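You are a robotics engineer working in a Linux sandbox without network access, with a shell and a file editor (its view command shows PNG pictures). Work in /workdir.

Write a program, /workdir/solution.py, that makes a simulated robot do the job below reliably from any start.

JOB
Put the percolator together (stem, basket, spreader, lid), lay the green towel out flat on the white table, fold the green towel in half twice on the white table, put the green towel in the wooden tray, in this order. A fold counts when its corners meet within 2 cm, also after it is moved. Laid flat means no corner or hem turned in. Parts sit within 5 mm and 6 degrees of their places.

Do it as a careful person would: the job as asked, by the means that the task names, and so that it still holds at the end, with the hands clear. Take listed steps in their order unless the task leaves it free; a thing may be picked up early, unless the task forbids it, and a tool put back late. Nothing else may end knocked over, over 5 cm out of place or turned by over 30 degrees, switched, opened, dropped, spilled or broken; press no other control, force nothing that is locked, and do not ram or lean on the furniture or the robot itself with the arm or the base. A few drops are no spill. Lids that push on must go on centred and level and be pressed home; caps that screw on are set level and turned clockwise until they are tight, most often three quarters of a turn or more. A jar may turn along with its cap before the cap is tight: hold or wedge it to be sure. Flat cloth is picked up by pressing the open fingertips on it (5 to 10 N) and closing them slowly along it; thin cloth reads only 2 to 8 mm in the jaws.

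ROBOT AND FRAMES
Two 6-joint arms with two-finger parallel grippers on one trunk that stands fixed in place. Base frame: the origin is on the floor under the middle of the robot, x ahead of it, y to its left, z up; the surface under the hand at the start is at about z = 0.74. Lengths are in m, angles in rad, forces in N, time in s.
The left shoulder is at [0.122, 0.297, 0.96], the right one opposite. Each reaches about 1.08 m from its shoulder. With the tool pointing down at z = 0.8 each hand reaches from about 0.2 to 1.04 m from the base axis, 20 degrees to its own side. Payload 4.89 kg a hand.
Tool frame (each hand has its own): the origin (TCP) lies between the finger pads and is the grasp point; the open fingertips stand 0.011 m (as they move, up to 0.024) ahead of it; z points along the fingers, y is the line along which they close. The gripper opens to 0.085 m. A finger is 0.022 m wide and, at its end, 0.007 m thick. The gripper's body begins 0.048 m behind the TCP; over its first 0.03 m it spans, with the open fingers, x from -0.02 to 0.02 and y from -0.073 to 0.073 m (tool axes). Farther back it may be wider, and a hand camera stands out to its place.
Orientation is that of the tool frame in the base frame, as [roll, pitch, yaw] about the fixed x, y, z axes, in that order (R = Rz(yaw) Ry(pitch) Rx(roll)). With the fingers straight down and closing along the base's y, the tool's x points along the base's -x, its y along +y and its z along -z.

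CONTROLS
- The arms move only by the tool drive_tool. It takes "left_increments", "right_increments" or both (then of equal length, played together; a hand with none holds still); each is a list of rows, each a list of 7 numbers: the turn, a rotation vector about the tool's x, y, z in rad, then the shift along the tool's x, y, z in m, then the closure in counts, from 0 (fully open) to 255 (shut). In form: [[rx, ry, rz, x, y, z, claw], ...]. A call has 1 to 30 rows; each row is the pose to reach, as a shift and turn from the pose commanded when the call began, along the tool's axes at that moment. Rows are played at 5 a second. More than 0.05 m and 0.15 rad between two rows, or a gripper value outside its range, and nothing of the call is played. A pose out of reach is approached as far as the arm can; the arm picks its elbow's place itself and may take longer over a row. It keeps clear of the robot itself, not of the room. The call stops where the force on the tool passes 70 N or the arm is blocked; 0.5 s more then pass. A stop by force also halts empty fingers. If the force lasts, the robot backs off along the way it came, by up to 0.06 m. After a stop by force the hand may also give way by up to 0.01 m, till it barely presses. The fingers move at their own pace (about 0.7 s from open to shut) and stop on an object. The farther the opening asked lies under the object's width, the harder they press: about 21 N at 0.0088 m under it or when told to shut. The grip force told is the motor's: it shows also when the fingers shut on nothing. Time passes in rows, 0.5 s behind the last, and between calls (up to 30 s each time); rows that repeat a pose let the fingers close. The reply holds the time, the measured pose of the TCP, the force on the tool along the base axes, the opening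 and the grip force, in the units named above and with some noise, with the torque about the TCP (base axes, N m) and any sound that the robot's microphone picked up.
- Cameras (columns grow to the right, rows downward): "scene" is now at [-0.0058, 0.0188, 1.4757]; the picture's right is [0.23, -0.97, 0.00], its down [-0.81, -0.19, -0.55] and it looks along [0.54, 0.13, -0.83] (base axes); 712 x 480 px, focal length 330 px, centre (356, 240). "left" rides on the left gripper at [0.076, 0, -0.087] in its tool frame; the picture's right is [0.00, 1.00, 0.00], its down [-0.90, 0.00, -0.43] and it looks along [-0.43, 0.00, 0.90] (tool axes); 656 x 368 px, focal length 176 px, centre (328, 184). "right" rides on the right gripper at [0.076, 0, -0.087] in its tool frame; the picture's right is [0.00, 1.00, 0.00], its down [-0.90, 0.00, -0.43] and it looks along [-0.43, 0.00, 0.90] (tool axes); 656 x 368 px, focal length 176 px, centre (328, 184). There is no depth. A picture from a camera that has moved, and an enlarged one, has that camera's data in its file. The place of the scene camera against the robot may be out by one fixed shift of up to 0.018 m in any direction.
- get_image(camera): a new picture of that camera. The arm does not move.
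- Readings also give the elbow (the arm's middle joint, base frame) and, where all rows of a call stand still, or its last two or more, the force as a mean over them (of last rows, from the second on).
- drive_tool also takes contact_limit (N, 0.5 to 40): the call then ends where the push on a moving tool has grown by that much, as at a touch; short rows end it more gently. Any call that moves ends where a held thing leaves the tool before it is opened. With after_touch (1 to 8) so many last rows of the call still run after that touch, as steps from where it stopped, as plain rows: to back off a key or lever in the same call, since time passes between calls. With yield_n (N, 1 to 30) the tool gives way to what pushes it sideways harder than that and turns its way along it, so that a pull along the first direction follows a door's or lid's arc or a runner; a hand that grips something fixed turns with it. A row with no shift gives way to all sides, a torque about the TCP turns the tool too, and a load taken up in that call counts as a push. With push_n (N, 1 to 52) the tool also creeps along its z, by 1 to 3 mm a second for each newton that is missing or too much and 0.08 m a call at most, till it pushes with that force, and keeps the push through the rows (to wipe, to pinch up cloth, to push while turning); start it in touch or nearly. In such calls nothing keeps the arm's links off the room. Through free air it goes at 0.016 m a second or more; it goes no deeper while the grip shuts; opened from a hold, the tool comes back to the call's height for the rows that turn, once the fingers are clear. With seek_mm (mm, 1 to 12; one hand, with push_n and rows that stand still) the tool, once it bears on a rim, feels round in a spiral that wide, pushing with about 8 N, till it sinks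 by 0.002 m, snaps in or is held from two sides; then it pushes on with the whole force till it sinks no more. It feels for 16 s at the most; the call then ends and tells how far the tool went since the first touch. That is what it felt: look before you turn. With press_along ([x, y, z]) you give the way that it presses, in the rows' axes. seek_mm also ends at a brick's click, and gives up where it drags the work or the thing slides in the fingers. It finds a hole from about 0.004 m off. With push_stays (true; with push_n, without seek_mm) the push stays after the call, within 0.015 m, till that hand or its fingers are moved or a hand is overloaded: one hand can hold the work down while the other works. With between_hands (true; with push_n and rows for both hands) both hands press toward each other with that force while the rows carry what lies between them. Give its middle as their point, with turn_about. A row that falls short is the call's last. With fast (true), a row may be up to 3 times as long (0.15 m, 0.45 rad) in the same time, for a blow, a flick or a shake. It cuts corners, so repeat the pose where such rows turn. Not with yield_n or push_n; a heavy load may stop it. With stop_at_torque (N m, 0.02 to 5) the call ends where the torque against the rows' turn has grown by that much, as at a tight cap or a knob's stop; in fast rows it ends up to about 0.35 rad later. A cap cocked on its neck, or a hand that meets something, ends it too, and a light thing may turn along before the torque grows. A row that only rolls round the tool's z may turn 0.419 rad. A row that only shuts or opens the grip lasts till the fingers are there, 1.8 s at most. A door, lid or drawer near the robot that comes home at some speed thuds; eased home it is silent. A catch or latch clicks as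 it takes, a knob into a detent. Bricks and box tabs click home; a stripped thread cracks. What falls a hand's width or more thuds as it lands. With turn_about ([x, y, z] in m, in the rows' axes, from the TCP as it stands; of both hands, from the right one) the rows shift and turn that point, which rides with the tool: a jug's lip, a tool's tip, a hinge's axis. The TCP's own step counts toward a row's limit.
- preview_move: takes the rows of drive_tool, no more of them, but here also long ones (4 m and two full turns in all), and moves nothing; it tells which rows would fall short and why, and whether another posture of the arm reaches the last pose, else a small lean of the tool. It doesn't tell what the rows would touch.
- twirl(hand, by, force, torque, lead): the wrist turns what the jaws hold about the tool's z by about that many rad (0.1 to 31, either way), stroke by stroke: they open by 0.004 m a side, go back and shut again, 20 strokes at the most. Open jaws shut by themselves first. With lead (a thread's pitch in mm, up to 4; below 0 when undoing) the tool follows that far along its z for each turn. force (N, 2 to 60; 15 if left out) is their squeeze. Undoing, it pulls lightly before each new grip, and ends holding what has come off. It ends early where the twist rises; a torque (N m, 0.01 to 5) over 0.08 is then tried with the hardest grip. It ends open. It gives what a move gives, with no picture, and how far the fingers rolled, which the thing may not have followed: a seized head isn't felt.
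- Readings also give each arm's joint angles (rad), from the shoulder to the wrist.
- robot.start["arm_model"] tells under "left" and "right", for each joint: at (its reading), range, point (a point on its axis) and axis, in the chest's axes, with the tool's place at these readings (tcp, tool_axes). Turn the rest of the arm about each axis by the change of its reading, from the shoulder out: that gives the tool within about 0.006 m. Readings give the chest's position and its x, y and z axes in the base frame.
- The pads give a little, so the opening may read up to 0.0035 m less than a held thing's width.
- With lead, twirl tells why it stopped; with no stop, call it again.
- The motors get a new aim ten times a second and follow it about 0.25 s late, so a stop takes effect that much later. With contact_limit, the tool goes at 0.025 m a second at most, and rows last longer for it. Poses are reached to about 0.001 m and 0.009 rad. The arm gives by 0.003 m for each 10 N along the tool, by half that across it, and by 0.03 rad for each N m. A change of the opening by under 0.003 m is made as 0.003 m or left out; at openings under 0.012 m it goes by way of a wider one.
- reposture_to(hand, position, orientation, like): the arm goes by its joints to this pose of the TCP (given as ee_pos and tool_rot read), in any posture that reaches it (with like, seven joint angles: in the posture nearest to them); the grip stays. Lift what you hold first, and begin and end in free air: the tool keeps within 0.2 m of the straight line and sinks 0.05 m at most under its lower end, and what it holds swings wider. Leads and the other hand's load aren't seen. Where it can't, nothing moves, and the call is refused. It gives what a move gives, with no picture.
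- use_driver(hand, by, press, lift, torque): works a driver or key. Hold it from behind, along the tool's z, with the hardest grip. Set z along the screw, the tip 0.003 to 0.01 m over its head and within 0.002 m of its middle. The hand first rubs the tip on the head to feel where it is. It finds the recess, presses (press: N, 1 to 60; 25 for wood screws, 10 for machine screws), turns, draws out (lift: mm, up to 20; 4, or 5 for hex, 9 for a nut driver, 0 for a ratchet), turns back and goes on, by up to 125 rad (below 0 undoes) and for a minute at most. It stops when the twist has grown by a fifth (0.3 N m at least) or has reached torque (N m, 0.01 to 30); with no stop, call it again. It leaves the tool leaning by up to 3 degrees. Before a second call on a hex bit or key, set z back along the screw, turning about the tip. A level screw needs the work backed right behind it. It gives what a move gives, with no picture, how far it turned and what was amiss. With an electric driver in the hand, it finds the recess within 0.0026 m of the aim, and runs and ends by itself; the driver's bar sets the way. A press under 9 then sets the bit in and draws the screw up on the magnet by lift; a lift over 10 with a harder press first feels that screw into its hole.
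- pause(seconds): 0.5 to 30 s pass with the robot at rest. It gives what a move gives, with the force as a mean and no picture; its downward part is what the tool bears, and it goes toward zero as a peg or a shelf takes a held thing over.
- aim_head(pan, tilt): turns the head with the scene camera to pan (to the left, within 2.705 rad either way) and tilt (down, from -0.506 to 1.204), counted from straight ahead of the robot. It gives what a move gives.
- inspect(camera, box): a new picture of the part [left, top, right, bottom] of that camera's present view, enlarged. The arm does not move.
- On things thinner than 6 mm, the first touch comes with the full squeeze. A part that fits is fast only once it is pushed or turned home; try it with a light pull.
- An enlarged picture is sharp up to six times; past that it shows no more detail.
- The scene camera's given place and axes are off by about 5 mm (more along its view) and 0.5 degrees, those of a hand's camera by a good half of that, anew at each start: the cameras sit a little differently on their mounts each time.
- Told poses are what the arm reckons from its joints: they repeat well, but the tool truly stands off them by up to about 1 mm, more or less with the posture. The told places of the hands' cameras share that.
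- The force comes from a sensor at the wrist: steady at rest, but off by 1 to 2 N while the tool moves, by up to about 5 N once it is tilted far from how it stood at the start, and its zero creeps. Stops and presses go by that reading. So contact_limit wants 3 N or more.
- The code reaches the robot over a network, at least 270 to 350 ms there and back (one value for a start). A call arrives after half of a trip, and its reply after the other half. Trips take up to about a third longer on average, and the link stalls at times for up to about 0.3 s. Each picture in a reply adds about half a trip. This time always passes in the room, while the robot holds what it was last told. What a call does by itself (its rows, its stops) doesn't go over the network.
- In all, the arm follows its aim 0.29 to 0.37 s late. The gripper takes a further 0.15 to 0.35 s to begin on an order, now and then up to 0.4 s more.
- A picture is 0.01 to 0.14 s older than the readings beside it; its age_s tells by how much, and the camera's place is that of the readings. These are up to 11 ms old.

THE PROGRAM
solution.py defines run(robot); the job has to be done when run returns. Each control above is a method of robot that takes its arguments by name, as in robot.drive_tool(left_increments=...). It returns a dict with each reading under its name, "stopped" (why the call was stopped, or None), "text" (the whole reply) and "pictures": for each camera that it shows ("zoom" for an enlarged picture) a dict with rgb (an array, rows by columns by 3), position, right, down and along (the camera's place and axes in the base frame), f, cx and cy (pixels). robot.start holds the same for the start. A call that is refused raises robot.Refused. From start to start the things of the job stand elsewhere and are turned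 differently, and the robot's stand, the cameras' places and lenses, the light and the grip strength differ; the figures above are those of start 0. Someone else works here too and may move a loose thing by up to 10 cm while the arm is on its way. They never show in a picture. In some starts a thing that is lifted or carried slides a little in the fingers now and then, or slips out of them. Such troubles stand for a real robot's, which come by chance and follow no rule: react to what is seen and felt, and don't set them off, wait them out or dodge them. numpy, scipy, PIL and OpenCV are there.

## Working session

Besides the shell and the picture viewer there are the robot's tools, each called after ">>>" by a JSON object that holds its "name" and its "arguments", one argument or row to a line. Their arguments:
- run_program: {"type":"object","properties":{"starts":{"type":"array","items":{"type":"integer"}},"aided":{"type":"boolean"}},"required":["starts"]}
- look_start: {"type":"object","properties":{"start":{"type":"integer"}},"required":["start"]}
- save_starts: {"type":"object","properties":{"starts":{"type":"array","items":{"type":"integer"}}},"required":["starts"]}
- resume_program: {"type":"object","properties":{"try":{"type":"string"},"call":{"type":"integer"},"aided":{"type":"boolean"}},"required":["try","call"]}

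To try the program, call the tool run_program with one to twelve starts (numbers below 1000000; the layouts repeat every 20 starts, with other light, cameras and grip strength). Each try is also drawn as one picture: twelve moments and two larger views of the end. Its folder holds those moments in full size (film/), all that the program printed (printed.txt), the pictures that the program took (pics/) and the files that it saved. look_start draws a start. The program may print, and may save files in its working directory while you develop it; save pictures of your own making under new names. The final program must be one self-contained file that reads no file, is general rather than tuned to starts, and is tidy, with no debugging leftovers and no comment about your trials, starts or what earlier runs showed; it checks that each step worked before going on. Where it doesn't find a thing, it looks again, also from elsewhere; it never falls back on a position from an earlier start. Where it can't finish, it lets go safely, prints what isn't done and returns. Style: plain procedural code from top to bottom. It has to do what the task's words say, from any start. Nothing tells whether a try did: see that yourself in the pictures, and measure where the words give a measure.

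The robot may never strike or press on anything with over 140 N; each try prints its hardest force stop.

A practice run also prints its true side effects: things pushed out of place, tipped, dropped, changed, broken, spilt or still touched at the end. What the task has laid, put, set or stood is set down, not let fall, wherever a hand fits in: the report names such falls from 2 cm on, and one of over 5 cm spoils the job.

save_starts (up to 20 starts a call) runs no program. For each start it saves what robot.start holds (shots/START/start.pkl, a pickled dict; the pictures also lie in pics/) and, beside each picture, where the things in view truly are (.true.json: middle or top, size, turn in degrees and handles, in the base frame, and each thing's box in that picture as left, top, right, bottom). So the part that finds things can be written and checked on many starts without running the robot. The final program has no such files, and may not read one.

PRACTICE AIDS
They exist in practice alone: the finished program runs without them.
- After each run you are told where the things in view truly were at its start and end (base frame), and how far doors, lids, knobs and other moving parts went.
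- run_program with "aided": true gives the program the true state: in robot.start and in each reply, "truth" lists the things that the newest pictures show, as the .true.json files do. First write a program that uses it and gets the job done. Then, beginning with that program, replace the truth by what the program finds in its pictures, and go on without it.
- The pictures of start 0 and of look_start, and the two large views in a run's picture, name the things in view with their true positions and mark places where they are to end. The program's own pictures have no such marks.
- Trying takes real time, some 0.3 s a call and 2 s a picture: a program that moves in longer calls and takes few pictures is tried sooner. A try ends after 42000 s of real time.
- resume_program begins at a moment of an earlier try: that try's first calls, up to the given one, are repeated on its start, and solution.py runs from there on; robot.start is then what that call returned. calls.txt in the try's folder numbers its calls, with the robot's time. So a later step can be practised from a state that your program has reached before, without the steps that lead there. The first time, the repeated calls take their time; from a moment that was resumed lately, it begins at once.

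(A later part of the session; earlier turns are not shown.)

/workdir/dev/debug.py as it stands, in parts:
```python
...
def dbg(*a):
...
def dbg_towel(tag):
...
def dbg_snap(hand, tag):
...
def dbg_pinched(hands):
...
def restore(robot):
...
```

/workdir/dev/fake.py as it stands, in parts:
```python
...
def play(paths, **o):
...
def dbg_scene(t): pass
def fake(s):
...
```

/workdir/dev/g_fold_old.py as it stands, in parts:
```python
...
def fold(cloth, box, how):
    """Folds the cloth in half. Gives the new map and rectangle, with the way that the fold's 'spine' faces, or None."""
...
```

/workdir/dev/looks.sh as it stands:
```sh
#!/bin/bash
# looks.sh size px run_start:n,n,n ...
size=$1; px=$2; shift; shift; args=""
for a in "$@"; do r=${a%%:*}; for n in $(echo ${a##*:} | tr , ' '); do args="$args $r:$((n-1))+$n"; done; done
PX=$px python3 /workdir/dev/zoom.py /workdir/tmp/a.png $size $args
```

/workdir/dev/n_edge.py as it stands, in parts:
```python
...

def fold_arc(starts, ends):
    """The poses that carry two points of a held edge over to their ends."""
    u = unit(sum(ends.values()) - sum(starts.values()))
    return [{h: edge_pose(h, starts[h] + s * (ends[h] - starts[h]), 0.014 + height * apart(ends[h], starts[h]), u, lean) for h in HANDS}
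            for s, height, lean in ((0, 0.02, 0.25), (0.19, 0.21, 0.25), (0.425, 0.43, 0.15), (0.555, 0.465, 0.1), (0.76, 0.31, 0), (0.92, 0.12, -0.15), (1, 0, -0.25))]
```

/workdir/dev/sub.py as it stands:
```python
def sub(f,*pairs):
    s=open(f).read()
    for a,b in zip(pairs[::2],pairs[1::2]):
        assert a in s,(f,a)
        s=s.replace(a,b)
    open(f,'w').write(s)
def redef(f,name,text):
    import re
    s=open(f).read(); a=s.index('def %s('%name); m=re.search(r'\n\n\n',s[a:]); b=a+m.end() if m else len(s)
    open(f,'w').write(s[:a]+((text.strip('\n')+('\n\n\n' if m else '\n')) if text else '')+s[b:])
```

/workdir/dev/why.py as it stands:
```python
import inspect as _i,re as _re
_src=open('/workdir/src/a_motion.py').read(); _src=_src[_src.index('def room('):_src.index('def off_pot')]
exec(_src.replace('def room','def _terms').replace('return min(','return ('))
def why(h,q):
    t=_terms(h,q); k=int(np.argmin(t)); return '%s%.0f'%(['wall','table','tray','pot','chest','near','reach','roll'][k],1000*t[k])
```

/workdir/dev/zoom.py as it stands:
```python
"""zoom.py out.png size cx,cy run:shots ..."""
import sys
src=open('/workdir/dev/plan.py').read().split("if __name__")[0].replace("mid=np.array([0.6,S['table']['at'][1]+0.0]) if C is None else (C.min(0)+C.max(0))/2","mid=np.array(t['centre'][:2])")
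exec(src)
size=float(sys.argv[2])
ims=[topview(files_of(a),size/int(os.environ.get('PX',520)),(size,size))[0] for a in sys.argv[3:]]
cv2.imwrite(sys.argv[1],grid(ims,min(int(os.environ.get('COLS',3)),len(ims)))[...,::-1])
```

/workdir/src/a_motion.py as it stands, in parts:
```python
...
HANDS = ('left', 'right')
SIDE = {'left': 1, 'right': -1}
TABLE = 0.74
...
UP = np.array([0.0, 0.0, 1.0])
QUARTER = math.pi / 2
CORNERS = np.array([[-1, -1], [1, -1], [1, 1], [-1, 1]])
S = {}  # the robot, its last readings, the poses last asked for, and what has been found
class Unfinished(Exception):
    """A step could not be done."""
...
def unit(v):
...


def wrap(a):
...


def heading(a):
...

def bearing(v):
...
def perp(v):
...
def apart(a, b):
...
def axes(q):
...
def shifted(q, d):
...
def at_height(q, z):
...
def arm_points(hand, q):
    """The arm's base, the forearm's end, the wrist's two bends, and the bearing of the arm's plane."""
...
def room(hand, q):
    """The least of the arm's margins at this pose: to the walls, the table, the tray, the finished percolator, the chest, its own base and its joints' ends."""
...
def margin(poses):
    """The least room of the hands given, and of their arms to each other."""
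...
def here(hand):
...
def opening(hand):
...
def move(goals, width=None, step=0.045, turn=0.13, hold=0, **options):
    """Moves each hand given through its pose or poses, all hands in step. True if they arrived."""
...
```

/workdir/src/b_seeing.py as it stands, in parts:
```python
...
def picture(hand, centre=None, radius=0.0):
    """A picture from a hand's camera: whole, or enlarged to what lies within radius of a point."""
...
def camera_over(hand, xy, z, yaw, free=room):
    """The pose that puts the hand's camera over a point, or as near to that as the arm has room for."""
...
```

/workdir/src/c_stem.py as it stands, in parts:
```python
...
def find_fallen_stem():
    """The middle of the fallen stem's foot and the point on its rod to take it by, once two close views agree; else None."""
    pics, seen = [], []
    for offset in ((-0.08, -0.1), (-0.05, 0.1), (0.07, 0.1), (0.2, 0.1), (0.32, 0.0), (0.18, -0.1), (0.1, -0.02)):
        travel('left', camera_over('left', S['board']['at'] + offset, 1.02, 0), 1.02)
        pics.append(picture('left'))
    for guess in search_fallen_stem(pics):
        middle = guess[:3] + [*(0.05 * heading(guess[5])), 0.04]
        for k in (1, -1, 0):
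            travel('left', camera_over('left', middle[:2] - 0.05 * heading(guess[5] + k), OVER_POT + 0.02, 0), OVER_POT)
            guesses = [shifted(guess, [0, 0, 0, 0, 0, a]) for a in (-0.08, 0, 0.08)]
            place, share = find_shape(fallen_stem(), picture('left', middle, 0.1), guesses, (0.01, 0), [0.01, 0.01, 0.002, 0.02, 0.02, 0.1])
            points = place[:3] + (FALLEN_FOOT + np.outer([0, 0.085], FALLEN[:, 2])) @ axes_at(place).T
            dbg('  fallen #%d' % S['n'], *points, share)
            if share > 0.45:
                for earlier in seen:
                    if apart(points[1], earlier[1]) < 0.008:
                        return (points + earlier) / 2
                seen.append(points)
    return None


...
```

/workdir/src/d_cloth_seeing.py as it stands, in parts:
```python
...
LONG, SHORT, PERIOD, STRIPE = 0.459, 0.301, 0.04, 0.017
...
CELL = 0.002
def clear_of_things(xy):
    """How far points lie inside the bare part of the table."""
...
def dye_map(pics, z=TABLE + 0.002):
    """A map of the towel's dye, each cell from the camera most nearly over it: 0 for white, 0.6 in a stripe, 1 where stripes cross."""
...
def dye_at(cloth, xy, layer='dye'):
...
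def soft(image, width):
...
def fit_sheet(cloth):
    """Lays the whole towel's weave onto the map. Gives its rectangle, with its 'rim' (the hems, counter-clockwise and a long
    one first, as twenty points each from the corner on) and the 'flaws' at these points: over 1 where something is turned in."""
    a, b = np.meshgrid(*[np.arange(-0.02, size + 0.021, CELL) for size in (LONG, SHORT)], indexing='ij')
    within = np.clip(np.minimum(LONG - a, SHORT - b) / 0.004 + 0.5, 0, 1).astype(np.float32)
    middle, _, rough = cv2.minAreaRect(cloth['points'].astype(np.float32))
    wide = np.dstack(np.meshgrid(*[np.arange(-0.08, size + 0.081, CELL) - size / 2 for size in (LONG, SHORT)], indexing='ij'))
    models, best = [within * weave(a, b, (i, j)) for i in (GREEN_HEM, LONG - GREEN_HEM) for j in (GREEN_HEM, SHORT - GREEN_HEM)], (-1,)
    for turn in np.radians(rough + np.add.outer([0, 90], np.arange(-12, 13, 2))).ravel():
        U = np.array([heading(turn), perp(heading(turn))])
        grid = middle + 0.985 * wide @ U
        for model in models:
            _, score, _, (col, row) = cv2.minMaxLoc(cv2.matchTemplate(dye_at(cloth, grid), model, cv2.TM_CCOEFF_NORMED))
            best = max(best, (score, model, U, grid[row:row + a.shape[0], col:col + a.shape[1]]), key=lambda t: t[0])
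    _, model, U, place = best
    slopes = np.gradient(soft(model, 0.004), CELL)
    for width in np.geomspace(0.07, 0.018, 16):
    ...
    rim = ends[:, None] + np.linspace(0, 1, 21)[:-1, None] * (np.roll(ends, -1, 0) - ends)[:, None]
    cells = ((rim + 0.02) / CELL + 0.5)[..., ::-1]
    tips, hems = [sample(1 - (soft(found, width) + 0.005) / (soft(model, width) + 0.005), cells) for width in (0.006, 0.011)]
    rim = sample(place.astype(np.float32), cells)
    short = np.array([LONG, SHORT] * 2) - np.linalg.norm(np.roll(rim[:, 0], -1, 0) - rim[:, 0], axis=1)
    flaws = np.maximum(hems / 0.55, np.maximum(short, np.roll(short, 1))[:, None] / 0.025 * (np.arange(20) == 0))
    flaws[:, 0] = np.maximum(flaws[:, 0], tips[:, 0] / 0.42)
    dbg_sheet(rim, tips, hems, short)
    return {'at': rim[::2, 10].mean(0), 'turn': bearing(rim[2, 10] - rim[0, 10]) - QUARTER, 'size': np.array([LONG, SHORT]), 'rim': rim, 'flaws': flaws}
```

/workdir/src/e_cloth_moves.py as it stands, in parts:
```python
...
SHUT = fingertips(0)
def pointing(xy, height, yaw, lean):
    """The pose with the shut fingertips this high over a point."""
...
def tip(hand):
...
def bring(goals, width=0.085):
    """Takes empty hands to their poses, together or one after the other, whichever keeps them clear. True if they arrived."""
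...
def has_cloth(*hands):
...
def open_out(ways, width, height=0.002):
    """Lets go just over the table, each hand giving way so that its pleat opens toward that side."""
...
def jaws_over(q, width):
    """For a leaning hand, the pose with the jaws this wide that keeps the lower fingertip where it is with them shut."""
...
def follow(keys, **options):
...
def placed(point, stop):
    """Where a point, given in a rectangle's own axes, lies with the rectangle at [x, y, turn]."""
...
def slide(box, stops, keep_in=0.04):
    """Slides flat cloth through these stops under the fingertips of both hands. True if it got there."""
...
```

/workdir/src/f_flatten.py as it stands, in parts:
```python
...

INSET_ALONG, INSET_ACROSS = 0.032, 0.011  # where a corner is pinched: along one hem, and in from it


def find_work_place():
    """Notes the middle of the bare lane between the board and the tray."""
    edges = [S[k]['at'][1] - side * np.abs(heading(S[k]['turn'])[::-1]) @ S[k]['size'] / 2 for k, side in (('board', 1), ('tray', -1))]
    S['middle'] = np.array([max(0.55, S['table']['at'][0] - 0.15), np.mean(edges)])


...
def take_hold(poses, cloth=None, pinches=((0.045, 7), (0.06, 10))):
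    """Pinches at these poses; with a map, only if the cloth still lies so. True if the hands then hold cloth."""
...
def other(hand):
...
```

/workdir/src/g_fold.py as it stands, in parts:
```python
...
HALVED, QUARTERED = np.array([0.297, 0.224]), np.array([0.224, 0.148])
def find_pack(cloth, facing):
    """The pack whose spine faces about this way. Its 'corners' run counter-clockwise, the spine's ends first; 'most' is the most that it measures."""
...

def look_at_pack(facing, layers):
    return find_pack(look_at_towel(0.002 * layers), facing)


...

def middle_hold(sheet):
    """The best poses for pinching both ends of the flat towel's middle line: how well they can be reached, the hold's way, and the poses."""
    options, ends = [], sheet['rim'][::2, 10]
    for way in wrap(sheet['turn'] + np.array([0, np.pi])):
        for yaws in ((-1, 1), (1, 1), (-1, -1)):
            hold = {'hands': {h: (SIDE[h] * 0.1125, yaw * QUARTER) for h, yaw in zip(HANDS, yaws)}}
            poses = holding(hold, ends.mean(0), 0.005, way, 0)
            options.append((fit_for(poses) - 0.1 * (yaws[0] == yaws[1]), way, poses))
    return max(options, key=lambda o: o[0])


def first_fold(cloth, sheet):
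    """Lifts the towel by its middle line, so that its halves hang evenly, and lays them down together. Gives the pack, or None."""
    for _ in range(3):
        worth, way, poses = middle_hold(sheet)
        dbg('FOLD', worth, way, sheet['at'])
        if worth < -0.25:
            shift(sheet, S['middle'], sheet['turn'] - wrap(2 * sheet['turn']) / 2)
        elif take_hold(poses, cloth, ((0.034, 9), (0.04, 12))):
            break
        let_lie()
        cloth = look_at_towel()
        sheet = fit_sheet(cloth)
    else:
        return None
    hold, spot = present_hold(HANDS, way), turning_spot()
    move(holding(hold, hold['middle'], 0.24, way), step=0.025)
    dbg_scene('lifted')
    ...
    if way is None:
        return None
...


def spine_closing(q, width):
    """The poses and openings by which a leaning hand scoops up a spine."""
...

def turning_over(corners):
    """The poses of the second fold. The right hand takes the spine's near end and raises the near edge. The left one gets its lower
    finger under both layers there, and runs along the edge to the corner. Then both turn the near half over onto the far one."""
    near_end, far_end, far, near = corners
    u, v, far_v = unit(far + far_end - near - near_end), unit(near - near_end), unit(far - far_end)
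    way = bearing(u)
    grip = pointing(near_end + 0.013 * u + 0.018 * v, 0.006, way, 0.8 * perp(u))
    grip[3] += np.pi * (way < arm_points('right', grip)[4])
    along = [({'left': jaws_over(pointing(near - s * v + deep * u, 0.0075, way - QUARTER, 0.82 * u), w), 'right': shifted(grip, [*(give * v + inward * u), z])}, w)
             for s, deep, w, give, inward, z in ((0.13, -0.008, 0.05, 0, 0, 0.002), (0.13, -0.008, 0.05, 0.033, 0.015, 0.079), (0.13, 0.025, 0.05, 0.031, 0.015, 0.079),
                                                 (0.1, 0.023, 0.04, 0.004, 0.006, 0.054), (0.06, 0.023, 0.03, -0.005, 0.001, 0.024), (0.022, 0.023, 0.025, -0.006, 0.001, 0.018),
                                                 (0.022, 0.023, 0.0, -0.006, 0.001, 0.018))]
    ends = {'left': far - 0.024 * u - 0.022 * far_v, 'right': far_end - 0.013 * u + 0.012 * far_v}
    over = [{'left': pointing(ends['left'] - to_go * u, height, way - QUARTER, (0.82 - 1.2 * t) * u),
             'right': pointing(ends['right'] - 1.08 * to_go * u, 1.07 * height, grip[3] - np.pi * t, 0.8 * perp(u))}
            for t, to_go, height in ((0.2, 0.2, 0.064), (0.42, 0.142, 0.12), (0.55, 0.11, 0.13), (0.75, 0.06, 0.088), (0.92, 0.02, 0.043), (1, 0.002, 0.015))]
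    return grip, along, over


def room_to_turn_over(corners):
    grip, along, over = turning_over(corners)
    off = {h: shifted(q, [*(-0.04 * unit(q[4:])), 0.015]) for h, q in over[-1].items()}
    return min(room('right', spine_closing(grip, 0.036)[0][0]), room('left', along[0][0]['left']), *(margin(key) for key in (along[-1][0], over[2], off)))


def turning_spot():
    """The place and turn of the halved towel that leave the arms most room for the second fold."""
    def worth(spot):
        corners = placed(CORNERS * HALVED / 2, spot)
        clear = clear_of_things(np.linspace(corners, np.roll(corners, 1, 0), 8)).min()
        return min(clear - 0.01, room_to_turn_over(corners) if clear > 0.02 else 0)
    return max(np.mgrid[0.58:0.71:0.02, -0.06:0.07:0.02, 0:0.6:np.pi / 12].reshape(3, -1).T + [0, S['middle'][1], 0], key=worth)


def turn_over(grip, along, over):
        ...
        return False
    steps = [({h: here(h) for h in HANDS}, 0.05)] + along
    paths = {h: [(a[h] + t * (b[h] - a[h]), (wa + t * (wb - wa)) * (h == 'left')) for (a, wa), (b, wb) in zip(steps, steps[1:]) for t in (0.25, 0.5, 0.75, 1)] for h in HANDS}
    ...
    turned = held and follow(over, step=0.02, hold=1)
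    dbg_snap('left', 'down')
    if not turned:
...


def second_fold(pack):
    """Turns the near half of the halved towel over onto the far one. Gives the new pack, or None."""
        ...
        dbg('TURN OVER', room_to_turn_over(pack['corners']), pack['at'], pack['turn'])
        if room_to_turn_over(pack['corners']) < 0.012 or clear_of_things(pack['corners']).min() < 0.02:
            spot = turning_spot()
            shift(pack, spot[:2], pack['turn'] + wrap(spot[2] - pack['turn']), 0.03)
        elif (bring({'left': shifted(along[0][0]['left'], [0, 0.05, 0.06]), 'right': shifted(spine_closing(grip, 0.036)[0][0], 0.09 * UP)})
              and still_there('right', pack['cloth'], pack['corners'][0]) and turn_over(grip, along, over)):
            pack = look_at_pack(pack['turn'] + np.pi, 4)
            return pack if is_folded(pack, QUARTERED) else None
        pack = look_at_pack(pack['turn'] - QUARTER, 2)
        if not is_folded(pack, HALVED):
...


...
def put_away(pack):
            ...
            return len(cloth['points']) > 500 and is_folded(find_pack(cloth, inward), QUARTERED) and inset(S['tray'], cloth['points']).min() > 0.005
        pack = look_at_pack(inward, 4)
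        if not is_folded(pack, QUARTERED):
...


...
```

View /workdir/tmp/a.png

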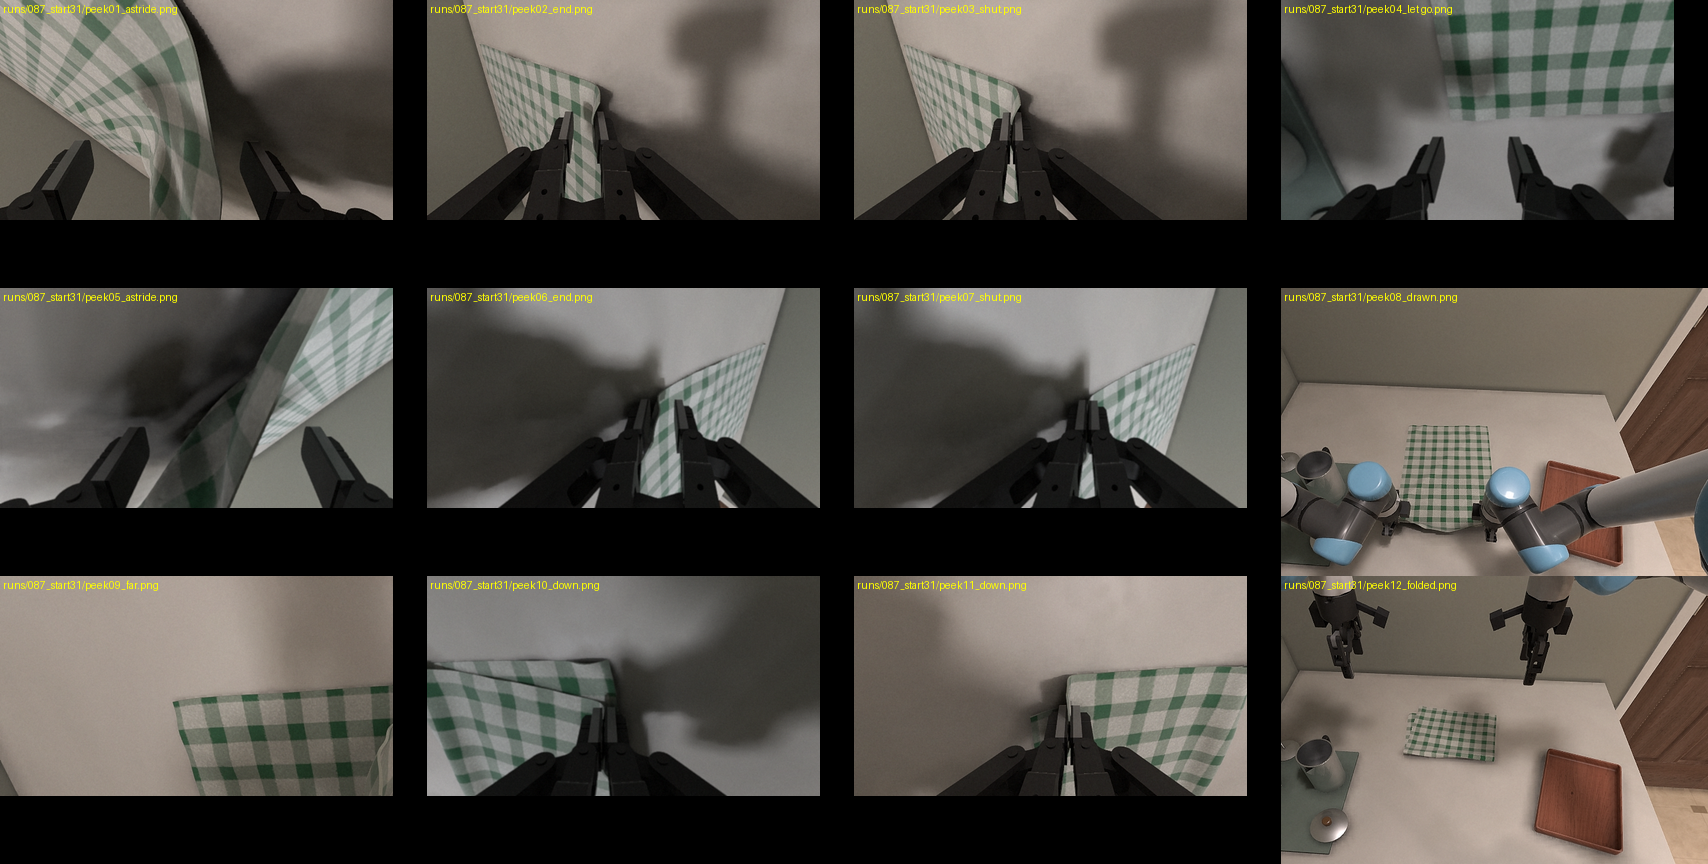

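```bash
cd /workdir && a=""; for s in 60 61 62 63 64 65 66 67; do n=$(grep -m1 "LOOK 1" runs/080_start$s/log.txt | sed 's/.*#\([0-9]*\).*/\1/'); a="$a 080_$s:$n"; echo "== $s"; sed -n '/LOOK 0/,/LOOK 1/p' runs/080_start$s/log.txt | sed '/LOOK 1/q' | grep " lay \|  taut\|corners #\|LOOK 1" | tail -n +2 | sed 's/^ *//; s/  */ /g' | cut -c1-110; done; COLS=4 dev/looks.sh 0.62 360 $a
```

```text
== 60
126 268 lay 0.138 end [ 0.875 -0.2 ] way -1.047 margin 0.028
133 291 corners #40 0.60 k0 c0:2 0.50 k9 c0:3
142 320 taut 0.435 (1.400 -3.000 -0.200) (-1.000 1.800 -0.100) 0.0024 0.0029
143 320 lay 0.153 end [0.4 0.1] way 3.403 margin 0.033
152 340 corners #41 0.95 k2 c3:1 0.85 k3 c1:74 0.73 k3 c1:65 0.50 k9 c3:2
161 365 taut 0.258 (-0.300 -1.000 -0.100) (-0.500 0.500 -0.200) 0.0024 0.0029
162 365 lay 0.165 end [0.425 0.12 ] way 3.142 margin 0.028
173 393 LOOK 1 #43 spread 0.783
== 61
130 262 lay 0.101 end [ 0.825 -0.28 ] way -0.785 margin 0.026
137 284 corners #42 0.82 k0 c0:0 0.50 k9 c0:2
146 310 taut 0.442 (1.000 -2.700 0.100) (-1.700 2.300 0.100) 0.0028 0.0025
147 310 lay 0.039 end [ 0.4 -0.06] way 3.142 margin 0.050
156 330 corners #43 0.95 k2 c3:1 0.94 k2 c1:0 0.50 k9 c1:3
165 356 taut 0.240 (-0.200 0.000 -0.400) (-0.500 0.300 0.300) 0.0028 0.0028
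166 356 lay 0.057 end [ 0.35 -0.02] way 3.142 margin 0.026
177 382 LOOK 1 #45 spread 0.766
== 62
126 255 lay 0.113 end [ 0.85 -0.24] way -1.047 margin 0.029
133 277 corners #40 0.91 k0 c0:2 0.50 k9 c0:4
142 297 taut 0.427 (1.700 -1.400 -1.000) (-0.700 2.500 0.300) 0.0023 0.0023
143 297 lay 0.025 end [0.425 0.1 ] way 3.142 margin 0.026
152 316 corners #41 0.94 k2 c3:2 0.83 k2 c1:22 0.50 k9 c1:14
161 341 taut 0.226 (1.500 -1.100 -0.600) (-1.100 1.800 -0.100) 0.0023 0.0028
162 341 lay 0.079 end [0.35 0.1 ] way 3.142 margin 0.025
173 365 LOOK 1 #43 spread 0.812
== 63
126 264 lay 0.887 end [0.55 0.36] way 2.094 margin 0.033
134 290 corners #40 0.83 k1 c1:3 0.50 k9 c1:2
143 316 taut 0.503 (1.700 -1.700 -0.300) (-1.200 1.100 -0.400) 0.0025 0.0080
144 316 lay 0.248 end [0.675 0.26 ] way 2.618 margin 0.026
153 339 corners #41 0.95 k3 c2:2 0.92 k0 c0:0 0.50 k9 c0:1
162 366 taut 0.232 (-0.100 -0.500 -0.200) (0.500 0.100 -0.300) 0.0025 0.0080
163 366 lay 0.170 end [0.45 0.2 ] way 3.142 margin 0.024
174 393 LOOK 1 #43 spread 0.852
== 64
181 356 lay 0.153 end [0.9 0.24] way 0.785 margin 0.025
189 381 corners #62 0.95 k1 c1:1 0.50 k9 c1:3
198 405 taut 0.508 (-0.800 -1.000 0.200) (1.500 1.900 0.100) 0.0028 0.0024
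199 405 lay 0.285 end [0.65 0.2 ] way 2.094 margin 0.030
208 427 corners #63 0.95 k3 c2:2 0.92 k0 c0:2 0.50 k9 c2:16
217 458 taut 0.237 (-2.300 -0.100 -0.200) (2.800 0.300 0.900) 0.0028 0.0024
218 458 lay 0.149 end [0.45 0.04] way 3.142 margin 0.026
231 491 LOOK 1 #65 spread 0.806
== 65
152 292 lay 0.115 end [0.85 0.3 ] way 0.785 margin 0.030
160 316 corners #49 0.94 k1 c1:2 0.50 k9 c1:3
169 340 taut 0.505 (-0.900 -1.900 -0.500) (2.000 0.900 0.100) 0.0024 0.0028
170 340 lay 0.246 end [0.6 0.24] way 2.094 margin 0.031
179 361 corners #50 0.96 k3 c2:1 0.92 k0 c0:0 0.50 k9 c2:16
188 383 taut 0.243 (-1.400 -0.200 -0.700) (3.200 -0.300 0.900) 0.0024 0.0028
189 383 lay 0.115 end [0.4 0.08] way 3.142 margin 0.025
201 410 LOOK 1 #52 spread 0.831
== 66
130 283 lay 0.134 end [ 0.875 -0.22 ] way -1.047 margin 0.026
137 306 corners #42 0.87 k0 c0:2 0.50 k9 c0:3
146 329 taut 0.422 (0.700 -1.600 -0.200) (-1.000 2.000 -0.500) 0.0023 0.0023
147 329 lay 0.104 end [0.45 0.16] way 3.142 margin 0.019
156 349 corners #43 0.96 k2 c3:2 0.84 k3 c1:75 0.72 k3 c1:63 0.50 k9 c1:63
165 369 taut 0.254 (1.100 -1.100 -0.100) (-1.500 0.900 -0.600) 0.0023 0.0023
166 369 lay 0.131 end [0.4 0.12] way 3.142 margin 0.029
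177 396 LOOK 1 #45 spread 0.837
== 67
182 351 lay 0.129 end [ 0.85 -0.2 ] way -1.047 margin 0.027
189 374 corners #60 0.81 k0 c0:1 0.50 k9 c0:0
198 394 taut 0.442 (1.100 -2.200 -0.700) (-0.100 1.600 -1.100) 0.0016 0.0028
199 394 lay 0.040 end [0.45 0.14] way 3.142 margin 0.025
208 415 corners #61 0.95 k2 c3:1 0.87 k3 c1:37 0.50 k9 c1:27
217 440 taut 0.280 (0.800 -2.300 -0.900) (-0.600 1.500 -1.300) 0.0016 0.0024
218 440 lay 0.105 end [0.375 0.14 ] way 3.142 margin 0.026
229 464 LOOK 1 #63 spread 0.810
```

View /workdir/tmp/a.png

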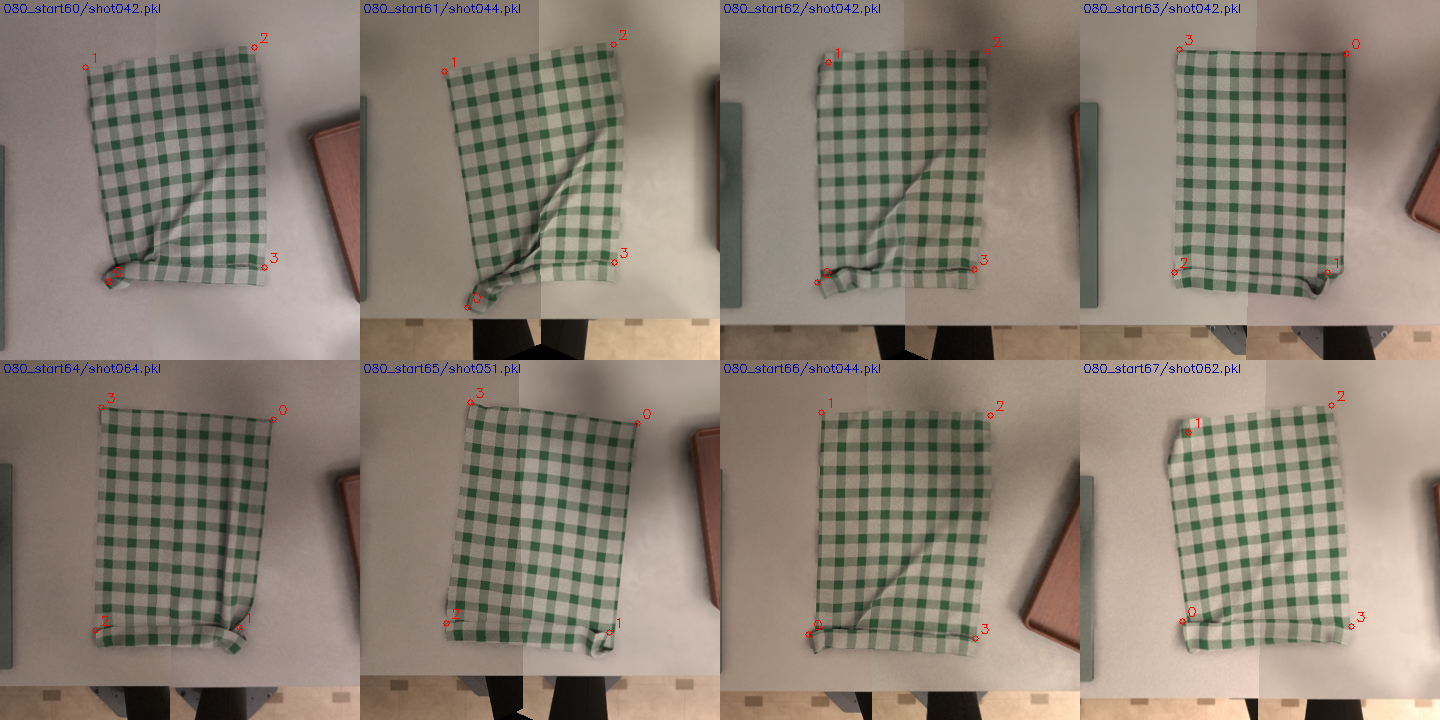

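```bash
cd /workdir && cp src/e_cloth_moves.py dev/e_cloth_moves_080.py && python3 - <<'EOF'
import sys; sys.path.insert(0,'dev')
from sub import *
E='src/e_cloth_moves.py'; F='src/f_flatten.py'; G='src/g_fold.py'; D='src/d_cloth_seeing.py'
open('src/e_hems.py','w').write('''

# ---------------------------------------------------------------- holding an edge by its faces
# A pinch holds a pleat, which seldom opens well when it is let go; an edge that lies flat between the pads does.
# A step gives each hand's pose and opening.

PINCHED, CLAMPED, SCOOPED = (0.004, 0.004, 0.08), (0.042, 0.015, 0.055), (0.03, 0.033, 0.083)  # see tracing


def edge_pose(hand, xy, height, inward, lean=0.8, roll=0.0):
    """The pose for holding an edge, with the fingers pointing across it and the camera on the outer side."""
    return pointing(xy, height, bearing(inward) - SIDE[hand] * (QUARTER - roll), lean * inward)


def easy_edge_pose(hand, xy, height, inward, lean):
    """The pose for holding an edge with the lean nearest to this one that leaves the arm room."""
    poses = [edge_pose(hand, xy, height, inward, t) for t in np.arange(-0.3, 1.0, 0.05)]
    return max(poses, key=lambda q: min(room(hand, q), 0.02) - 0.005 * abs(q[4:] @ inward - lean))


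def tracing(hand, start, along, run, held, grip):
    """The steps by which the other hand, holding an edge at this pose next to the point start, raises it, and this hand gets astride
    the edge, runs along it and shuts. grip tells how far along this hand goes in, and how far along and how high the other one goes."""
    inward, (entry, give, height) = -SIDE[hand] * perp(along), grip
    raised = pointing(start + give * along + 0.028 * inward, height, held[3], held[4:] - (held[4:] @ inward + 0.15) * inward)
    low = pointing((held[:3] + SHUT * axes(held)[:, 2])[:2], 0.02, held[3], held[4:])
    return [{hand: (jaws_over(edge_pose(hand, start + s * along + deep * inward, 0.009 + 0.005 * roll, inward, roll=roll), w), w),
             other(hand): (shifted(low + up * (raised - low), 0.03 * up * (1 - up) * UP), 0.0)}
            for s, deep, roll, w, up in ((entry, -0.04, 0.8, 0.085, 1), (entry, 0.026, 0.8, 0.085, 1), (entry + 0.035, 0.026, 0.5, 0.06, 1),
                                         (entry + 0.08, 0.023, 0.15, 0.04, 0.5), (entry + 0.12, 0.021, 0, 0.025, 0), (run, 0.021, 0, 0.02, 0), (run, 0.021, 0, 0.0, 0))]


def room_for(steps):
    return min(room(h, q) for step in steps for h, (q, _) in step.items())


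def play_steps(steps):
    """Goes slowly through these steps. True if the hands arrived."""
    now, paths = {h: (here(h), S['width'][h]) for h in steps[0]}, {h: [] for h in steps[0]}
    for step in steps:
        n = math.ceil(max(max(apart(step[h][0][:3], q[:3]) / 0.018, apart(step[h][0][3:], q[3:]) / 0.11, abs(step[h][1] - w) / 0.008, 1) for h, (q, w) in now.items()))
        for h, (q, w) in now.items():
            paths[h] += [(q + t * (step[h][0] - q), w + t * (step[h][1] - w)) for t in np.arange(1, n + 1) / n]
        now = step
    return play({h: path + path[-1:] for h, path in paths.items()})


def waiting(hand, steps):
    """Where a hand waits before it traces an edge."""
    return shifted(steps[0][hand][0], [0.01, 0.11 * SIDE[hand], 0.06])


def trace(hand, steps):
    """Plays the steps of tracing. True if both hands then hold the edge."""
    arrived = play_steps([{**steps[0], hand: ((here(hand) + steps[0][hand][0]) / 2, 0.085)}] + steps[:-1]) and play_steps(steps[-1:])
    dbg_pinched(HANDS)
    dbg_snap(hand, 'traced')
    return arrived and has_cloth(*HANDS)


def hem_taking(corners):
    """For the near hem of a towel with these corners: the pose for pinching its left end, and the steps for tracing it to the right and back."""
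    along = unit(corners[0] - corners[3])
    start, inward = corners[3] + 0.046 * along, perp(along)
    first = max((pointing(corners[3] + 0.034 * along + 0.012 * inward, 0.005, bearing(inward) + yaw, (0, 0)) for yaw in (-np.pi, np.pi)), key=lambda q: room('left', q))
    there = tracing('right', start, along, 0.22, shifted(first, 0.012 * along), PINCHED)
    return first, there, tracing('left', start + 0.22 * along, -along, 0.235, there[-1]['right'][0], CLAMPED)


def take_hem(cloth, corners):
    """Gets both ends of the near hem flat between the pads. True if they are held."""
    first, there, back = hem_taking(corners)
    if not (bring({'left': shifted(first, 0.09 * UP), 'right': waiting('right', there)}) and take_hold({'left': first}, cloth) and trace('right', there)):
        return False
    move({'left': at_height(here('left'), first[2] + 0.004)})
    open_out({'left': unit(corners[3] - corners[0])}, 0.045)
    return move({'left': waiting('left', back)}, width=0.085) and trace('left', back)


def let_slip(way):
    """Opens both hands, and lets the edge slide out of them onto the table as they go on this way."""
    inward = -perp(unit(tip('left')[:2] - tip('right')[:2]))
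    play_steps([{h: (easy_edge_pose(h, tip(h)[:2] + s * way, height, inward, here(h)[4:] @ inward), 0.025) for h in HANDS}
                for s, height in ((-0.008, 0.018), (-0.008, 0.018), (0.04, 0.022), (0.045, 0.09))])
''')
redef(E,'let_lie','')
s=open(F).read()
for name in ('other','still_there','take_hold'):
    a=s.index('def %s('%name); b=s.index('\n\n\n',a)
    open(E,'a').write('\n\n'+s[a:b]+'\n'); redef(F,name,'')
redef(F,'look_at_towel','''
def look_at_towel(near, height=0.002):
    """The dye map from both hands' cameras, side by side over the towel, which is first looked for near this point."""
    z, radius = 1.1, 0.22
    for _ in range(4):
        spots = {h: np.array([near[0], S['middle'][1] + SIDE[h] * 0.12]) for h in HANDS}
        bring({h: camera_over(h, spots[h], z, SIDE[h] * QUARTER) for h in HANDS})
        cloth = dye_map([picture(h, np.append(spots[h] + [0, SIDE[h] * 0.04], TABLE), radius) for h in HANDS], TABLE + height)
        if len(cloth['points']) < 1500:
            near, z, radius = S['middle'], 1.2, 0.5
        elif z > 1.1 or abs(cloth['points'][:, 0].mean() - near[0]) > 0.1:
            near, z, radius = cloth['points'].mean(0), 1.1, 0.22
        else:
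            return cloth
    raise Unfinished('the towel was not found on the table')
''')
redef(F,'find_work_place','''
def room_at_hem(corners):
    """The least room for taking the near hem of a towel with these corners, and for laying it down at the far one."""
    first, there, back = hem_taking(corners)
    u = unit(corners[1] - corners[0])
    ends = [{h: (edge_pose(h, corners[i] - s * u, 0.02, u, lean), 0) for h, i in zip(HANDS, ends)} for ends, s, lean in (((3, 0), DRAG - 0.02, -0.1), ((2, 1), DRAG, 0.25))]
    return min(room('left', first) + 0.01, room_for([there[0], there[3], there[-1], back[0], back[3], back[-1], *ends]), room_round(corners))


def room_round(corners):
    return clear_of_things(np.linspace(corners, np.roll(corners, 1, 0), 8)).min() - 0.01


def find_work_place():
    """Notes the middle of the bare lane between the board and the tray, and the spot where the flat towel is handled best."""
    edges = [S[k]['at'][1] - side * np.abs(heading(S[k]['turn'])[::-1]) @ S[k]['size'] / 2 for k, side in (('board', 1), ('tray', -1))]
    S['middle'] = np.array([max(0.55, S['table']['at'][0] - 0.15), np.mean(edges)])
    spots = np.mgrid[0.7:0.81:0.015, -0.09:0.05:0.015].reshape(2, -1).T + [0, S['middle'][1]]
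    S['spot'] = max(spots, key=lambda spot: room_at_hem(spot + CORNERS * [LONG, SHORT] / 2))
''')
sub(F,"and in from it\n","and in from it\nDRAG = 0.15  # how far the towel is drawn toward the robot before the first fold\n")
sub(D,"""    for turn in np.radians(rough + np.add.outer([0, 90], np.arange(-12, 13, 2))).ravel():""","""    for turn in wrap(2 * np.radians(rough + np.add.outer([0, 90], np.arange(-12, 13, 2)))).ravel() / 2:""",
"'rim': rim, 'flaws': flaws}","'rim': rim, 'flaws': flaws, 'model': model}",
"""(the hems, counter-clockwise and a long
    one first, as twenty""","""(the hems, counter-clockwise from the near
    right corner, as twenty""")
open(D,'a').write('''

def find_far_end(cloth, model, at, turn):
    """Finds the far third of the flat towel, whose far hem's middle should lie near a point. Gives that middle, the ways along the towel
    and along the hem, and how well it fits."""
    model = model[-95:]
    local = np.dstack(np.meshgrid(np.arange(-0.02, LONG + 0.021, CELL)[-95:] - LONG, np.arange(-0.02, SHORT + 0.021, CELL) - SHORT / 2, indexing='ij'))
    wide, best = np.pad(local, ((25, 25), (25, 25), (0, 0)), 'reflect', reflect_type='odd'), (-1,)
    for t in turn + np.radians(np.arange(-10, 11, 2)):
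        U = 0.985 * np.array([heading(t), perp(heading(t))])
        _, score, _, (col, row) = cv2.minMaxLoc(cv2.matchTemplate(dye_at(cloth, at + wide @ U), model, cv2.TM_CCOEFF_NORMED))
        best = max(best, (score, at + (np.array([row, col]) - 25) * CELL @ U, U), key=lambda b: b[0])
    _, at, U = best

    def changed(x):
        return at + 0.05 * (x[:2] - 1), U + 0.4 * (x[2:].reshape(2, 2) - 1)

    def misses(x):
        middle, ways = changed(x)
        return soft((dye_at(cloth, middle + local @ ways) - model) * dye_at(cloth, at + local @ U, 'known'), 0.003).ravel()
    at, U = changed(least_squares(misses, np.ones(6), diff_step=0.01, max_nfev=15).x)
    return at, unit(U[0]), unit(U[1]), np.corrcoef(dye_at(cloth, at + local @ U).ravel(), model.ravel())[0, 1]
''')
redef(G,'middle_hold','')
redef(G,'first_fold','''
def fold_arc(starts, ends):
    """The poses that carry a held edge from these points over to those."""
    u = unit(sum(ends.values()) - sum(starts.values()))
    return [{h: easy_edge_pose(h, starts[h] + s * (ends[h] - starts[h]), 0.014 + height * apart(ends[h], starts[h]), u, lean) for h in HANDS}
            for s, height, lean in ((0, 0.02, 0.25), (0.19, 0.21, 0.25), (0.425, 0.43, 0.15), (0.555, 0.455, 0.1), (0.76, 0.3, 0), (0.92, 0.12, -0.15), (1, 0, -0.25))]


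def first_fold(cloth, sheet):
    """Draws the flat towel nearer by its near hem and lays that on the far one, looking at it on the way. True if the hem got there."""
    corners, u = sheet['rim'][:, 0], heading(sheet['turn'])
    if not take_hem(cloth, corners):
        return False
    starts, far = {h: tip(h)[:2] - DRAG * u for h in HANDS}, sheet['rim'][1, 10] - DRAG * u
    if not (follow(fold_arc(starts, {h: xy + 0.39 * u for h, xy in starts.items()})[:3], step=0.02, hold=2) and has_cloth(*HANDS)):
        return False
    cloth = dye_map([picture(h, np.append(far - 0.07 * u + SIDE[h] * 0.09 * perp(u), TABLE), 0.15) for h in HANDS])
    far, u, along, fit = find_far_end(cloth, sheet['model'], far, sheet['turn'])
    to_far = {h: (far - xy) @ perp(along) / (u @ perp(along)) for h, xy in starts.items()}
    dbg('  far end #%d' % S['n'], far, bearing(u), bearing(along) - QUARTER, fit, to_far, [(xy - far) @ perp(u) for xy in starts.values()])
    dbg_towel('    truth')
    ends = {h: xy + (2 * to_far[h] - 0.985 * LONG) * u for h, xy in starts.items()}
    if not (fit > 0.6 and follow(fold_arc(starts, ends)[3:], step=0.02, hold=1) and has_cloth(*HANDS)):
        return False
    dbg_snap('right', 'down')
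    let_slip(u)
    return True
''')
redef(G,'look_at_pack','''
def look_at_pack(near, facing, layers):
    return find_pack(look_at_towel(near, 0.002 * layers), facing)
''')
redef(G,'turning_over','''
def turning_over(corners):
    """The poses of the second fold. The right hand takes the spine's near end, and the left one traces both layers of the near edge
    from there to the corner. Then both turn the near half over onto the far one."""
    near_end, far_end, far, near = corners
    u, v, far_v = unit(far + far_end - near - near_end), unit(near - near_end), unit(far - far_end)
    way = bearing(u)
    grip = pointing(near_end + 0.013 * u + 0.018 * v, 0.006, way, 0.8 * perp(u))
    grip[3] += np.pi * (way < arm_points('right', grip)[4])
    along = tracing('left', near_end + 0.018 * v, v, apart(near, near_end) - 0.043, shifted(grip, -0.006 * v), SCOOPED)
    ends = {'left': far - 0.024 * u - 0.025 * far_v, 'right': far_end - 0.013 * u + 0.012 * far_v}
    over = [{'left': pointing(ends['left'] - to_go * u, height, way - QUARTER, (0.82 - 1.2 * t) * u),
             'right': pointing(ends['right'] - 1.08 * to_go * u, 1.07 * height, grip[3] - np.pi * t, 0.8 * perp(u))}
            for t, to_go, height in ((0.2, 0.2, 0.064), (0.42, 0.142, 0.12), (0.55, 0.11, 0.13), (0.75, 0.06, 0.088), (0.92, 0.02, 0.043), (1, 0.002, 0.015))]
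    return grip, along, over
''')
redef(G,'room_to_turn_over','''
def room_to_turn_over(corners):
    grip, along, over = turning_over(corners)
    off = {h: shifted(q, [*(-0.04 * unit(q[4:])), 0.015]) for h, q in over[-1].items()}
    return min(room('right', spine_closing(grip, 0.036)[0][0]), room_for(along[::3]), margin(over[2]), margin(off), room_round(corners))
''')
redef(G,'turning_spot','''
def turning_spot():
    """The place and turn of the halved towel that leave the arms most room for the second fold."""
    spots = np.mgrid[0.58:0.71:0.02, -0.06:0.07:0.02, 0:0.6:np.pi / 12].reshape(3, -1).T + [0, S['middle'][1], 0]
    return max(spots, key=lambda spot: room_to_turn_over(placed(CORNERS * HALVED / 2, spot)))
''')
s=open(G).read(); a=s.index("    steps = [({h: here(h) for h in HANDS}, 0.05)]"); b=s.index("    dbg_snap('left', 'down')")
open(G,'w').write(s[:a]+"    turned = trace('left', along) and follow(over, step=0.02, hold=1)\n"+s[b:])
sub(G," < 0.012 or clear_of_things(pack['corners']).min() < 0.02:"," < 0.008:","shifted(along[0][0]['left'], [0, 0.05, 0.06])","waiting('left', along)",
"look_at_pack(pack['turn'] + np.pi, 4)","look_at_pack(pack['at'], pack['turn'] + np.pi, 4)","look_at_pack(pack['turn'] - QUARTER, 2)","look_at_pack(pack['at'], pack['turn'] - QUARTER, 2)","look_at_pack(inward, 4)","look_at_pack(spot, inward, 4)")
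EOF
cat > dev/r6.py <<'EOF'


def run(robot):
    restore(robot)
    sheet = fit_sheet(look_at_towel(S['middle']))
    slide(sheet, [[*S['spot'], 0]], 0.045)
    cloth = look_at_towel(S['spot'])
    sheet = fit_sheet(cloth)
    dbg('FOLD', S['spot'], room_at_hem(sheet['rim'][:, 0]))
    assert first_fold(cloth, sheet)
    pack = look_at_pack(sheet['at'], np.pi, 2)
    dbg_scene('halved')
    second_fold(pack)
    dbg_scene('quartered')
EOF
cat > dev/test_fold.py <<'EOF'
exec(open('/workdir/dev/fake.py').read()); exec(open('/workdir/dev/why.py').read())
for s in range(20):
    t0=time.time(); fake(s); t1=time.time()
    r=lambda dx,dy,t: round(1000*room_at_hem(placed(CORNERS*[.452,.294]/2,np.array([*(S['spot']+[dx,dy]),t]))))
    ts=turning_spot()
    print(s,S['table']['at'],(S['spot']-[0,S['middle'][1]]).round(3),r(0,0,0),'x',r(-.02,0,0),r(.03,0,0),'y',r(0,-.03,0),r(0,.03,0),'t',r(0,0,-.15),r(0,0,.15),'%.1fs'%(t1-t0),(ts-[0,S['middle'][1],0]).round(2),round(1000*room_to_turn_over(placed(CORNERS*HALVED/2,ts))))
EOF
python3 dev/test_fold.py; python3 dev/build.py dev dev/r6.py runs/047_start31/shot027.pkl
```

```text
0 [0.675 0.145] [ 0.73  -0.075] 20 x 22 18 y 6 10 t -18 16 0.6s [0.66 0.02 0.  ] 42
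1 [ 0.675 -0.005] [0.73 0.03] 48 x 35 46 y 46 40 t 11 44 0.6s [0.64 0.04 0.26] 50
2 [0.675 0.095] [ 0.73  -0.075] 44 x 34 41 y 17 34 t 5 26 0.6s [0.66 0.06 0.  ] 37
3 [0.775 0.195] [ 0.7  -0.09] 11 x -1 9 y 5 -1 t -8 -5 0.6s [0.68 0.06 0.  ] 33
4 [0.775 0.045] [ 0.775 -0.06 ] 46 x 44 46 y 25 40 t 12 43 0.7s [0.66 0.   0.26] 40
5 [0.725 0.095] [ 0.73  -0.075] 45 x 34 42 y 22 36 t 7 41 0.6s [0.66 0.06 0.  ] 36
6 [0.725 0.145] [ 0.76 -0.09] 22 x 15 20 y -3 11 t -20 -6 0.7s [0.66 0.02 0.  ] 42
7 [0.675 0.145] [ 0.73 -0.09] 36 x 32 33 y 13 26 t -3 24 0.7s [0.66 0.06 0.  ] 41
8 [0.825 0.195] [0.745 0.045] 7 x -2 5 y -5 15 t 20 -5 0.6s [ 0.66 -0.02  0.  ] 38
9 [0.775 0.045] [ 0.76  -0.045] 46 x 42 46 y 45 37 t 14 42 0.6s [0.66 0.   0.26] 46
10 [0.775 0.095] [ 0.715 -0.06 ] 32 x 17 29 y 18 21 t -7 10 0.6s [0.66 0.06 0.  ] 42
11 [0.625 0.045] [ 0.73  -0.045] 48 x 35 37 y 44 39 t 10 44 0.7s [ 0.66 -0.02  0.26] 46
12 [0.675 0.045] [ 0.73  -0.045] 48 x 34 45 y 41 38 t 9 41 0.6s [0.68 0.   0.26] 39
13 [0.725 0.145] [ 0.73 -0.09] 35 x 32 33 y 13 25 t -3 34 0.6s [0.66 0.04 0.  ] 41
14 [ 0.725 -0.005] [ 0.76  -0.015] 46 x 43 46 y 45 41 t 12 43 0.6s [0.64 0.   0.26] 49
15 [0.725 0.045] [ 0.745 -0.045] 41 x 39 39 y 33 32 t 3 39 0.6s [ 0.64 -0.02  0.26] 36
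16 [0.725 0.095] [ 0.73  -0.075] 45 x 34 41 y 19 35 t 6 18 0.6s [0.66 0.06 0.  ] 36
17 [0.725 0.095] [ 0.73  -0.075] 44 x 34 37 y 20 34 t 6 37 0.5s [ 0.64 -0.04  0.26] 37
18 [ 0.725 -0.005] [ 0.745 -0.03 ] 46 x 39 46 y 37 41 t 15 40 0.5s [0.64 0.   0.26] 50
19 [ 0.725 -0.005] [ 0.76  -0.015] 47 x 42 45 y 44 39 t 10 42 0.6s [0.66 0.02 0.26] 45
1937 lines
```

>>> {"name": "resume_program", "arguments": {
  "try": "050_start31",
  "call": 139,
  "aided": true
}}

```text
start 31: the program ran to its end; ended at 612 s after 118 calls; force stops 0; side effects: none; picture: runs/088_start31/film.png
truly, at the start (base frame, m): pump stem middle [0.588, 0.564, 0.811], turned 146.0 degrees; coffee basket middle [0.442, 0.565, 0.769], turned -5.0 degrees; spreader disc middle [0.322, 0.584, 0.755], turned 170.0 degrees; percolator lid middle [0.329, 0.338, 0.767], turned 93.0 degrees; green towel middle [0.491, 0.155, 0.757], its own corners [[0.467, 0.282, 0.741], [0.403, 0.184, 0.741], [0.571, 0.094, 0.741], [0.537, 0.273, 0.741]], 31% lying open; white table top [0.625, 0.045, 0.74], turned -90.0 degrees; linen tray top [0.472, -0.373, 0.745], turned -104.0 degrees; percolator pot middle [0.495, 0.385, 0.814], turned -90.0 degrees; draining board middle [0.425, 0.445, 0.744], turned -90.0 degrees
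truly, at the end (base frame, m): pump stem middle [0.588, 0.564, 0.811], turned 146.0 degrees; coffee basket middle [0.442, 0.565, 0.769], turned -5.0 degrees; spreader disc middle [0.322, 0.584, 0.755], turned 170.0 degrees; percolator lid middle [0.329, 0.338, 0.767], turned 93.0 degrees; green towel middle [0.662, 0.031, 0.742], its own corners [[0.779, 0.169, 0.741], [0.779, 0.174, 0.742], [0.492, 0.105, 0.749], [0.495, 0.097, 0.741]], 51% lying open; white table top [0.625, 0.045, 0.74], turned -90.0 degrees; linen tray top [0.472, -0.373, 0.745], turned -104.0 degrees; percolator pot middle [0.495, 0.385, 0.814], turned -90.0 degrees
```

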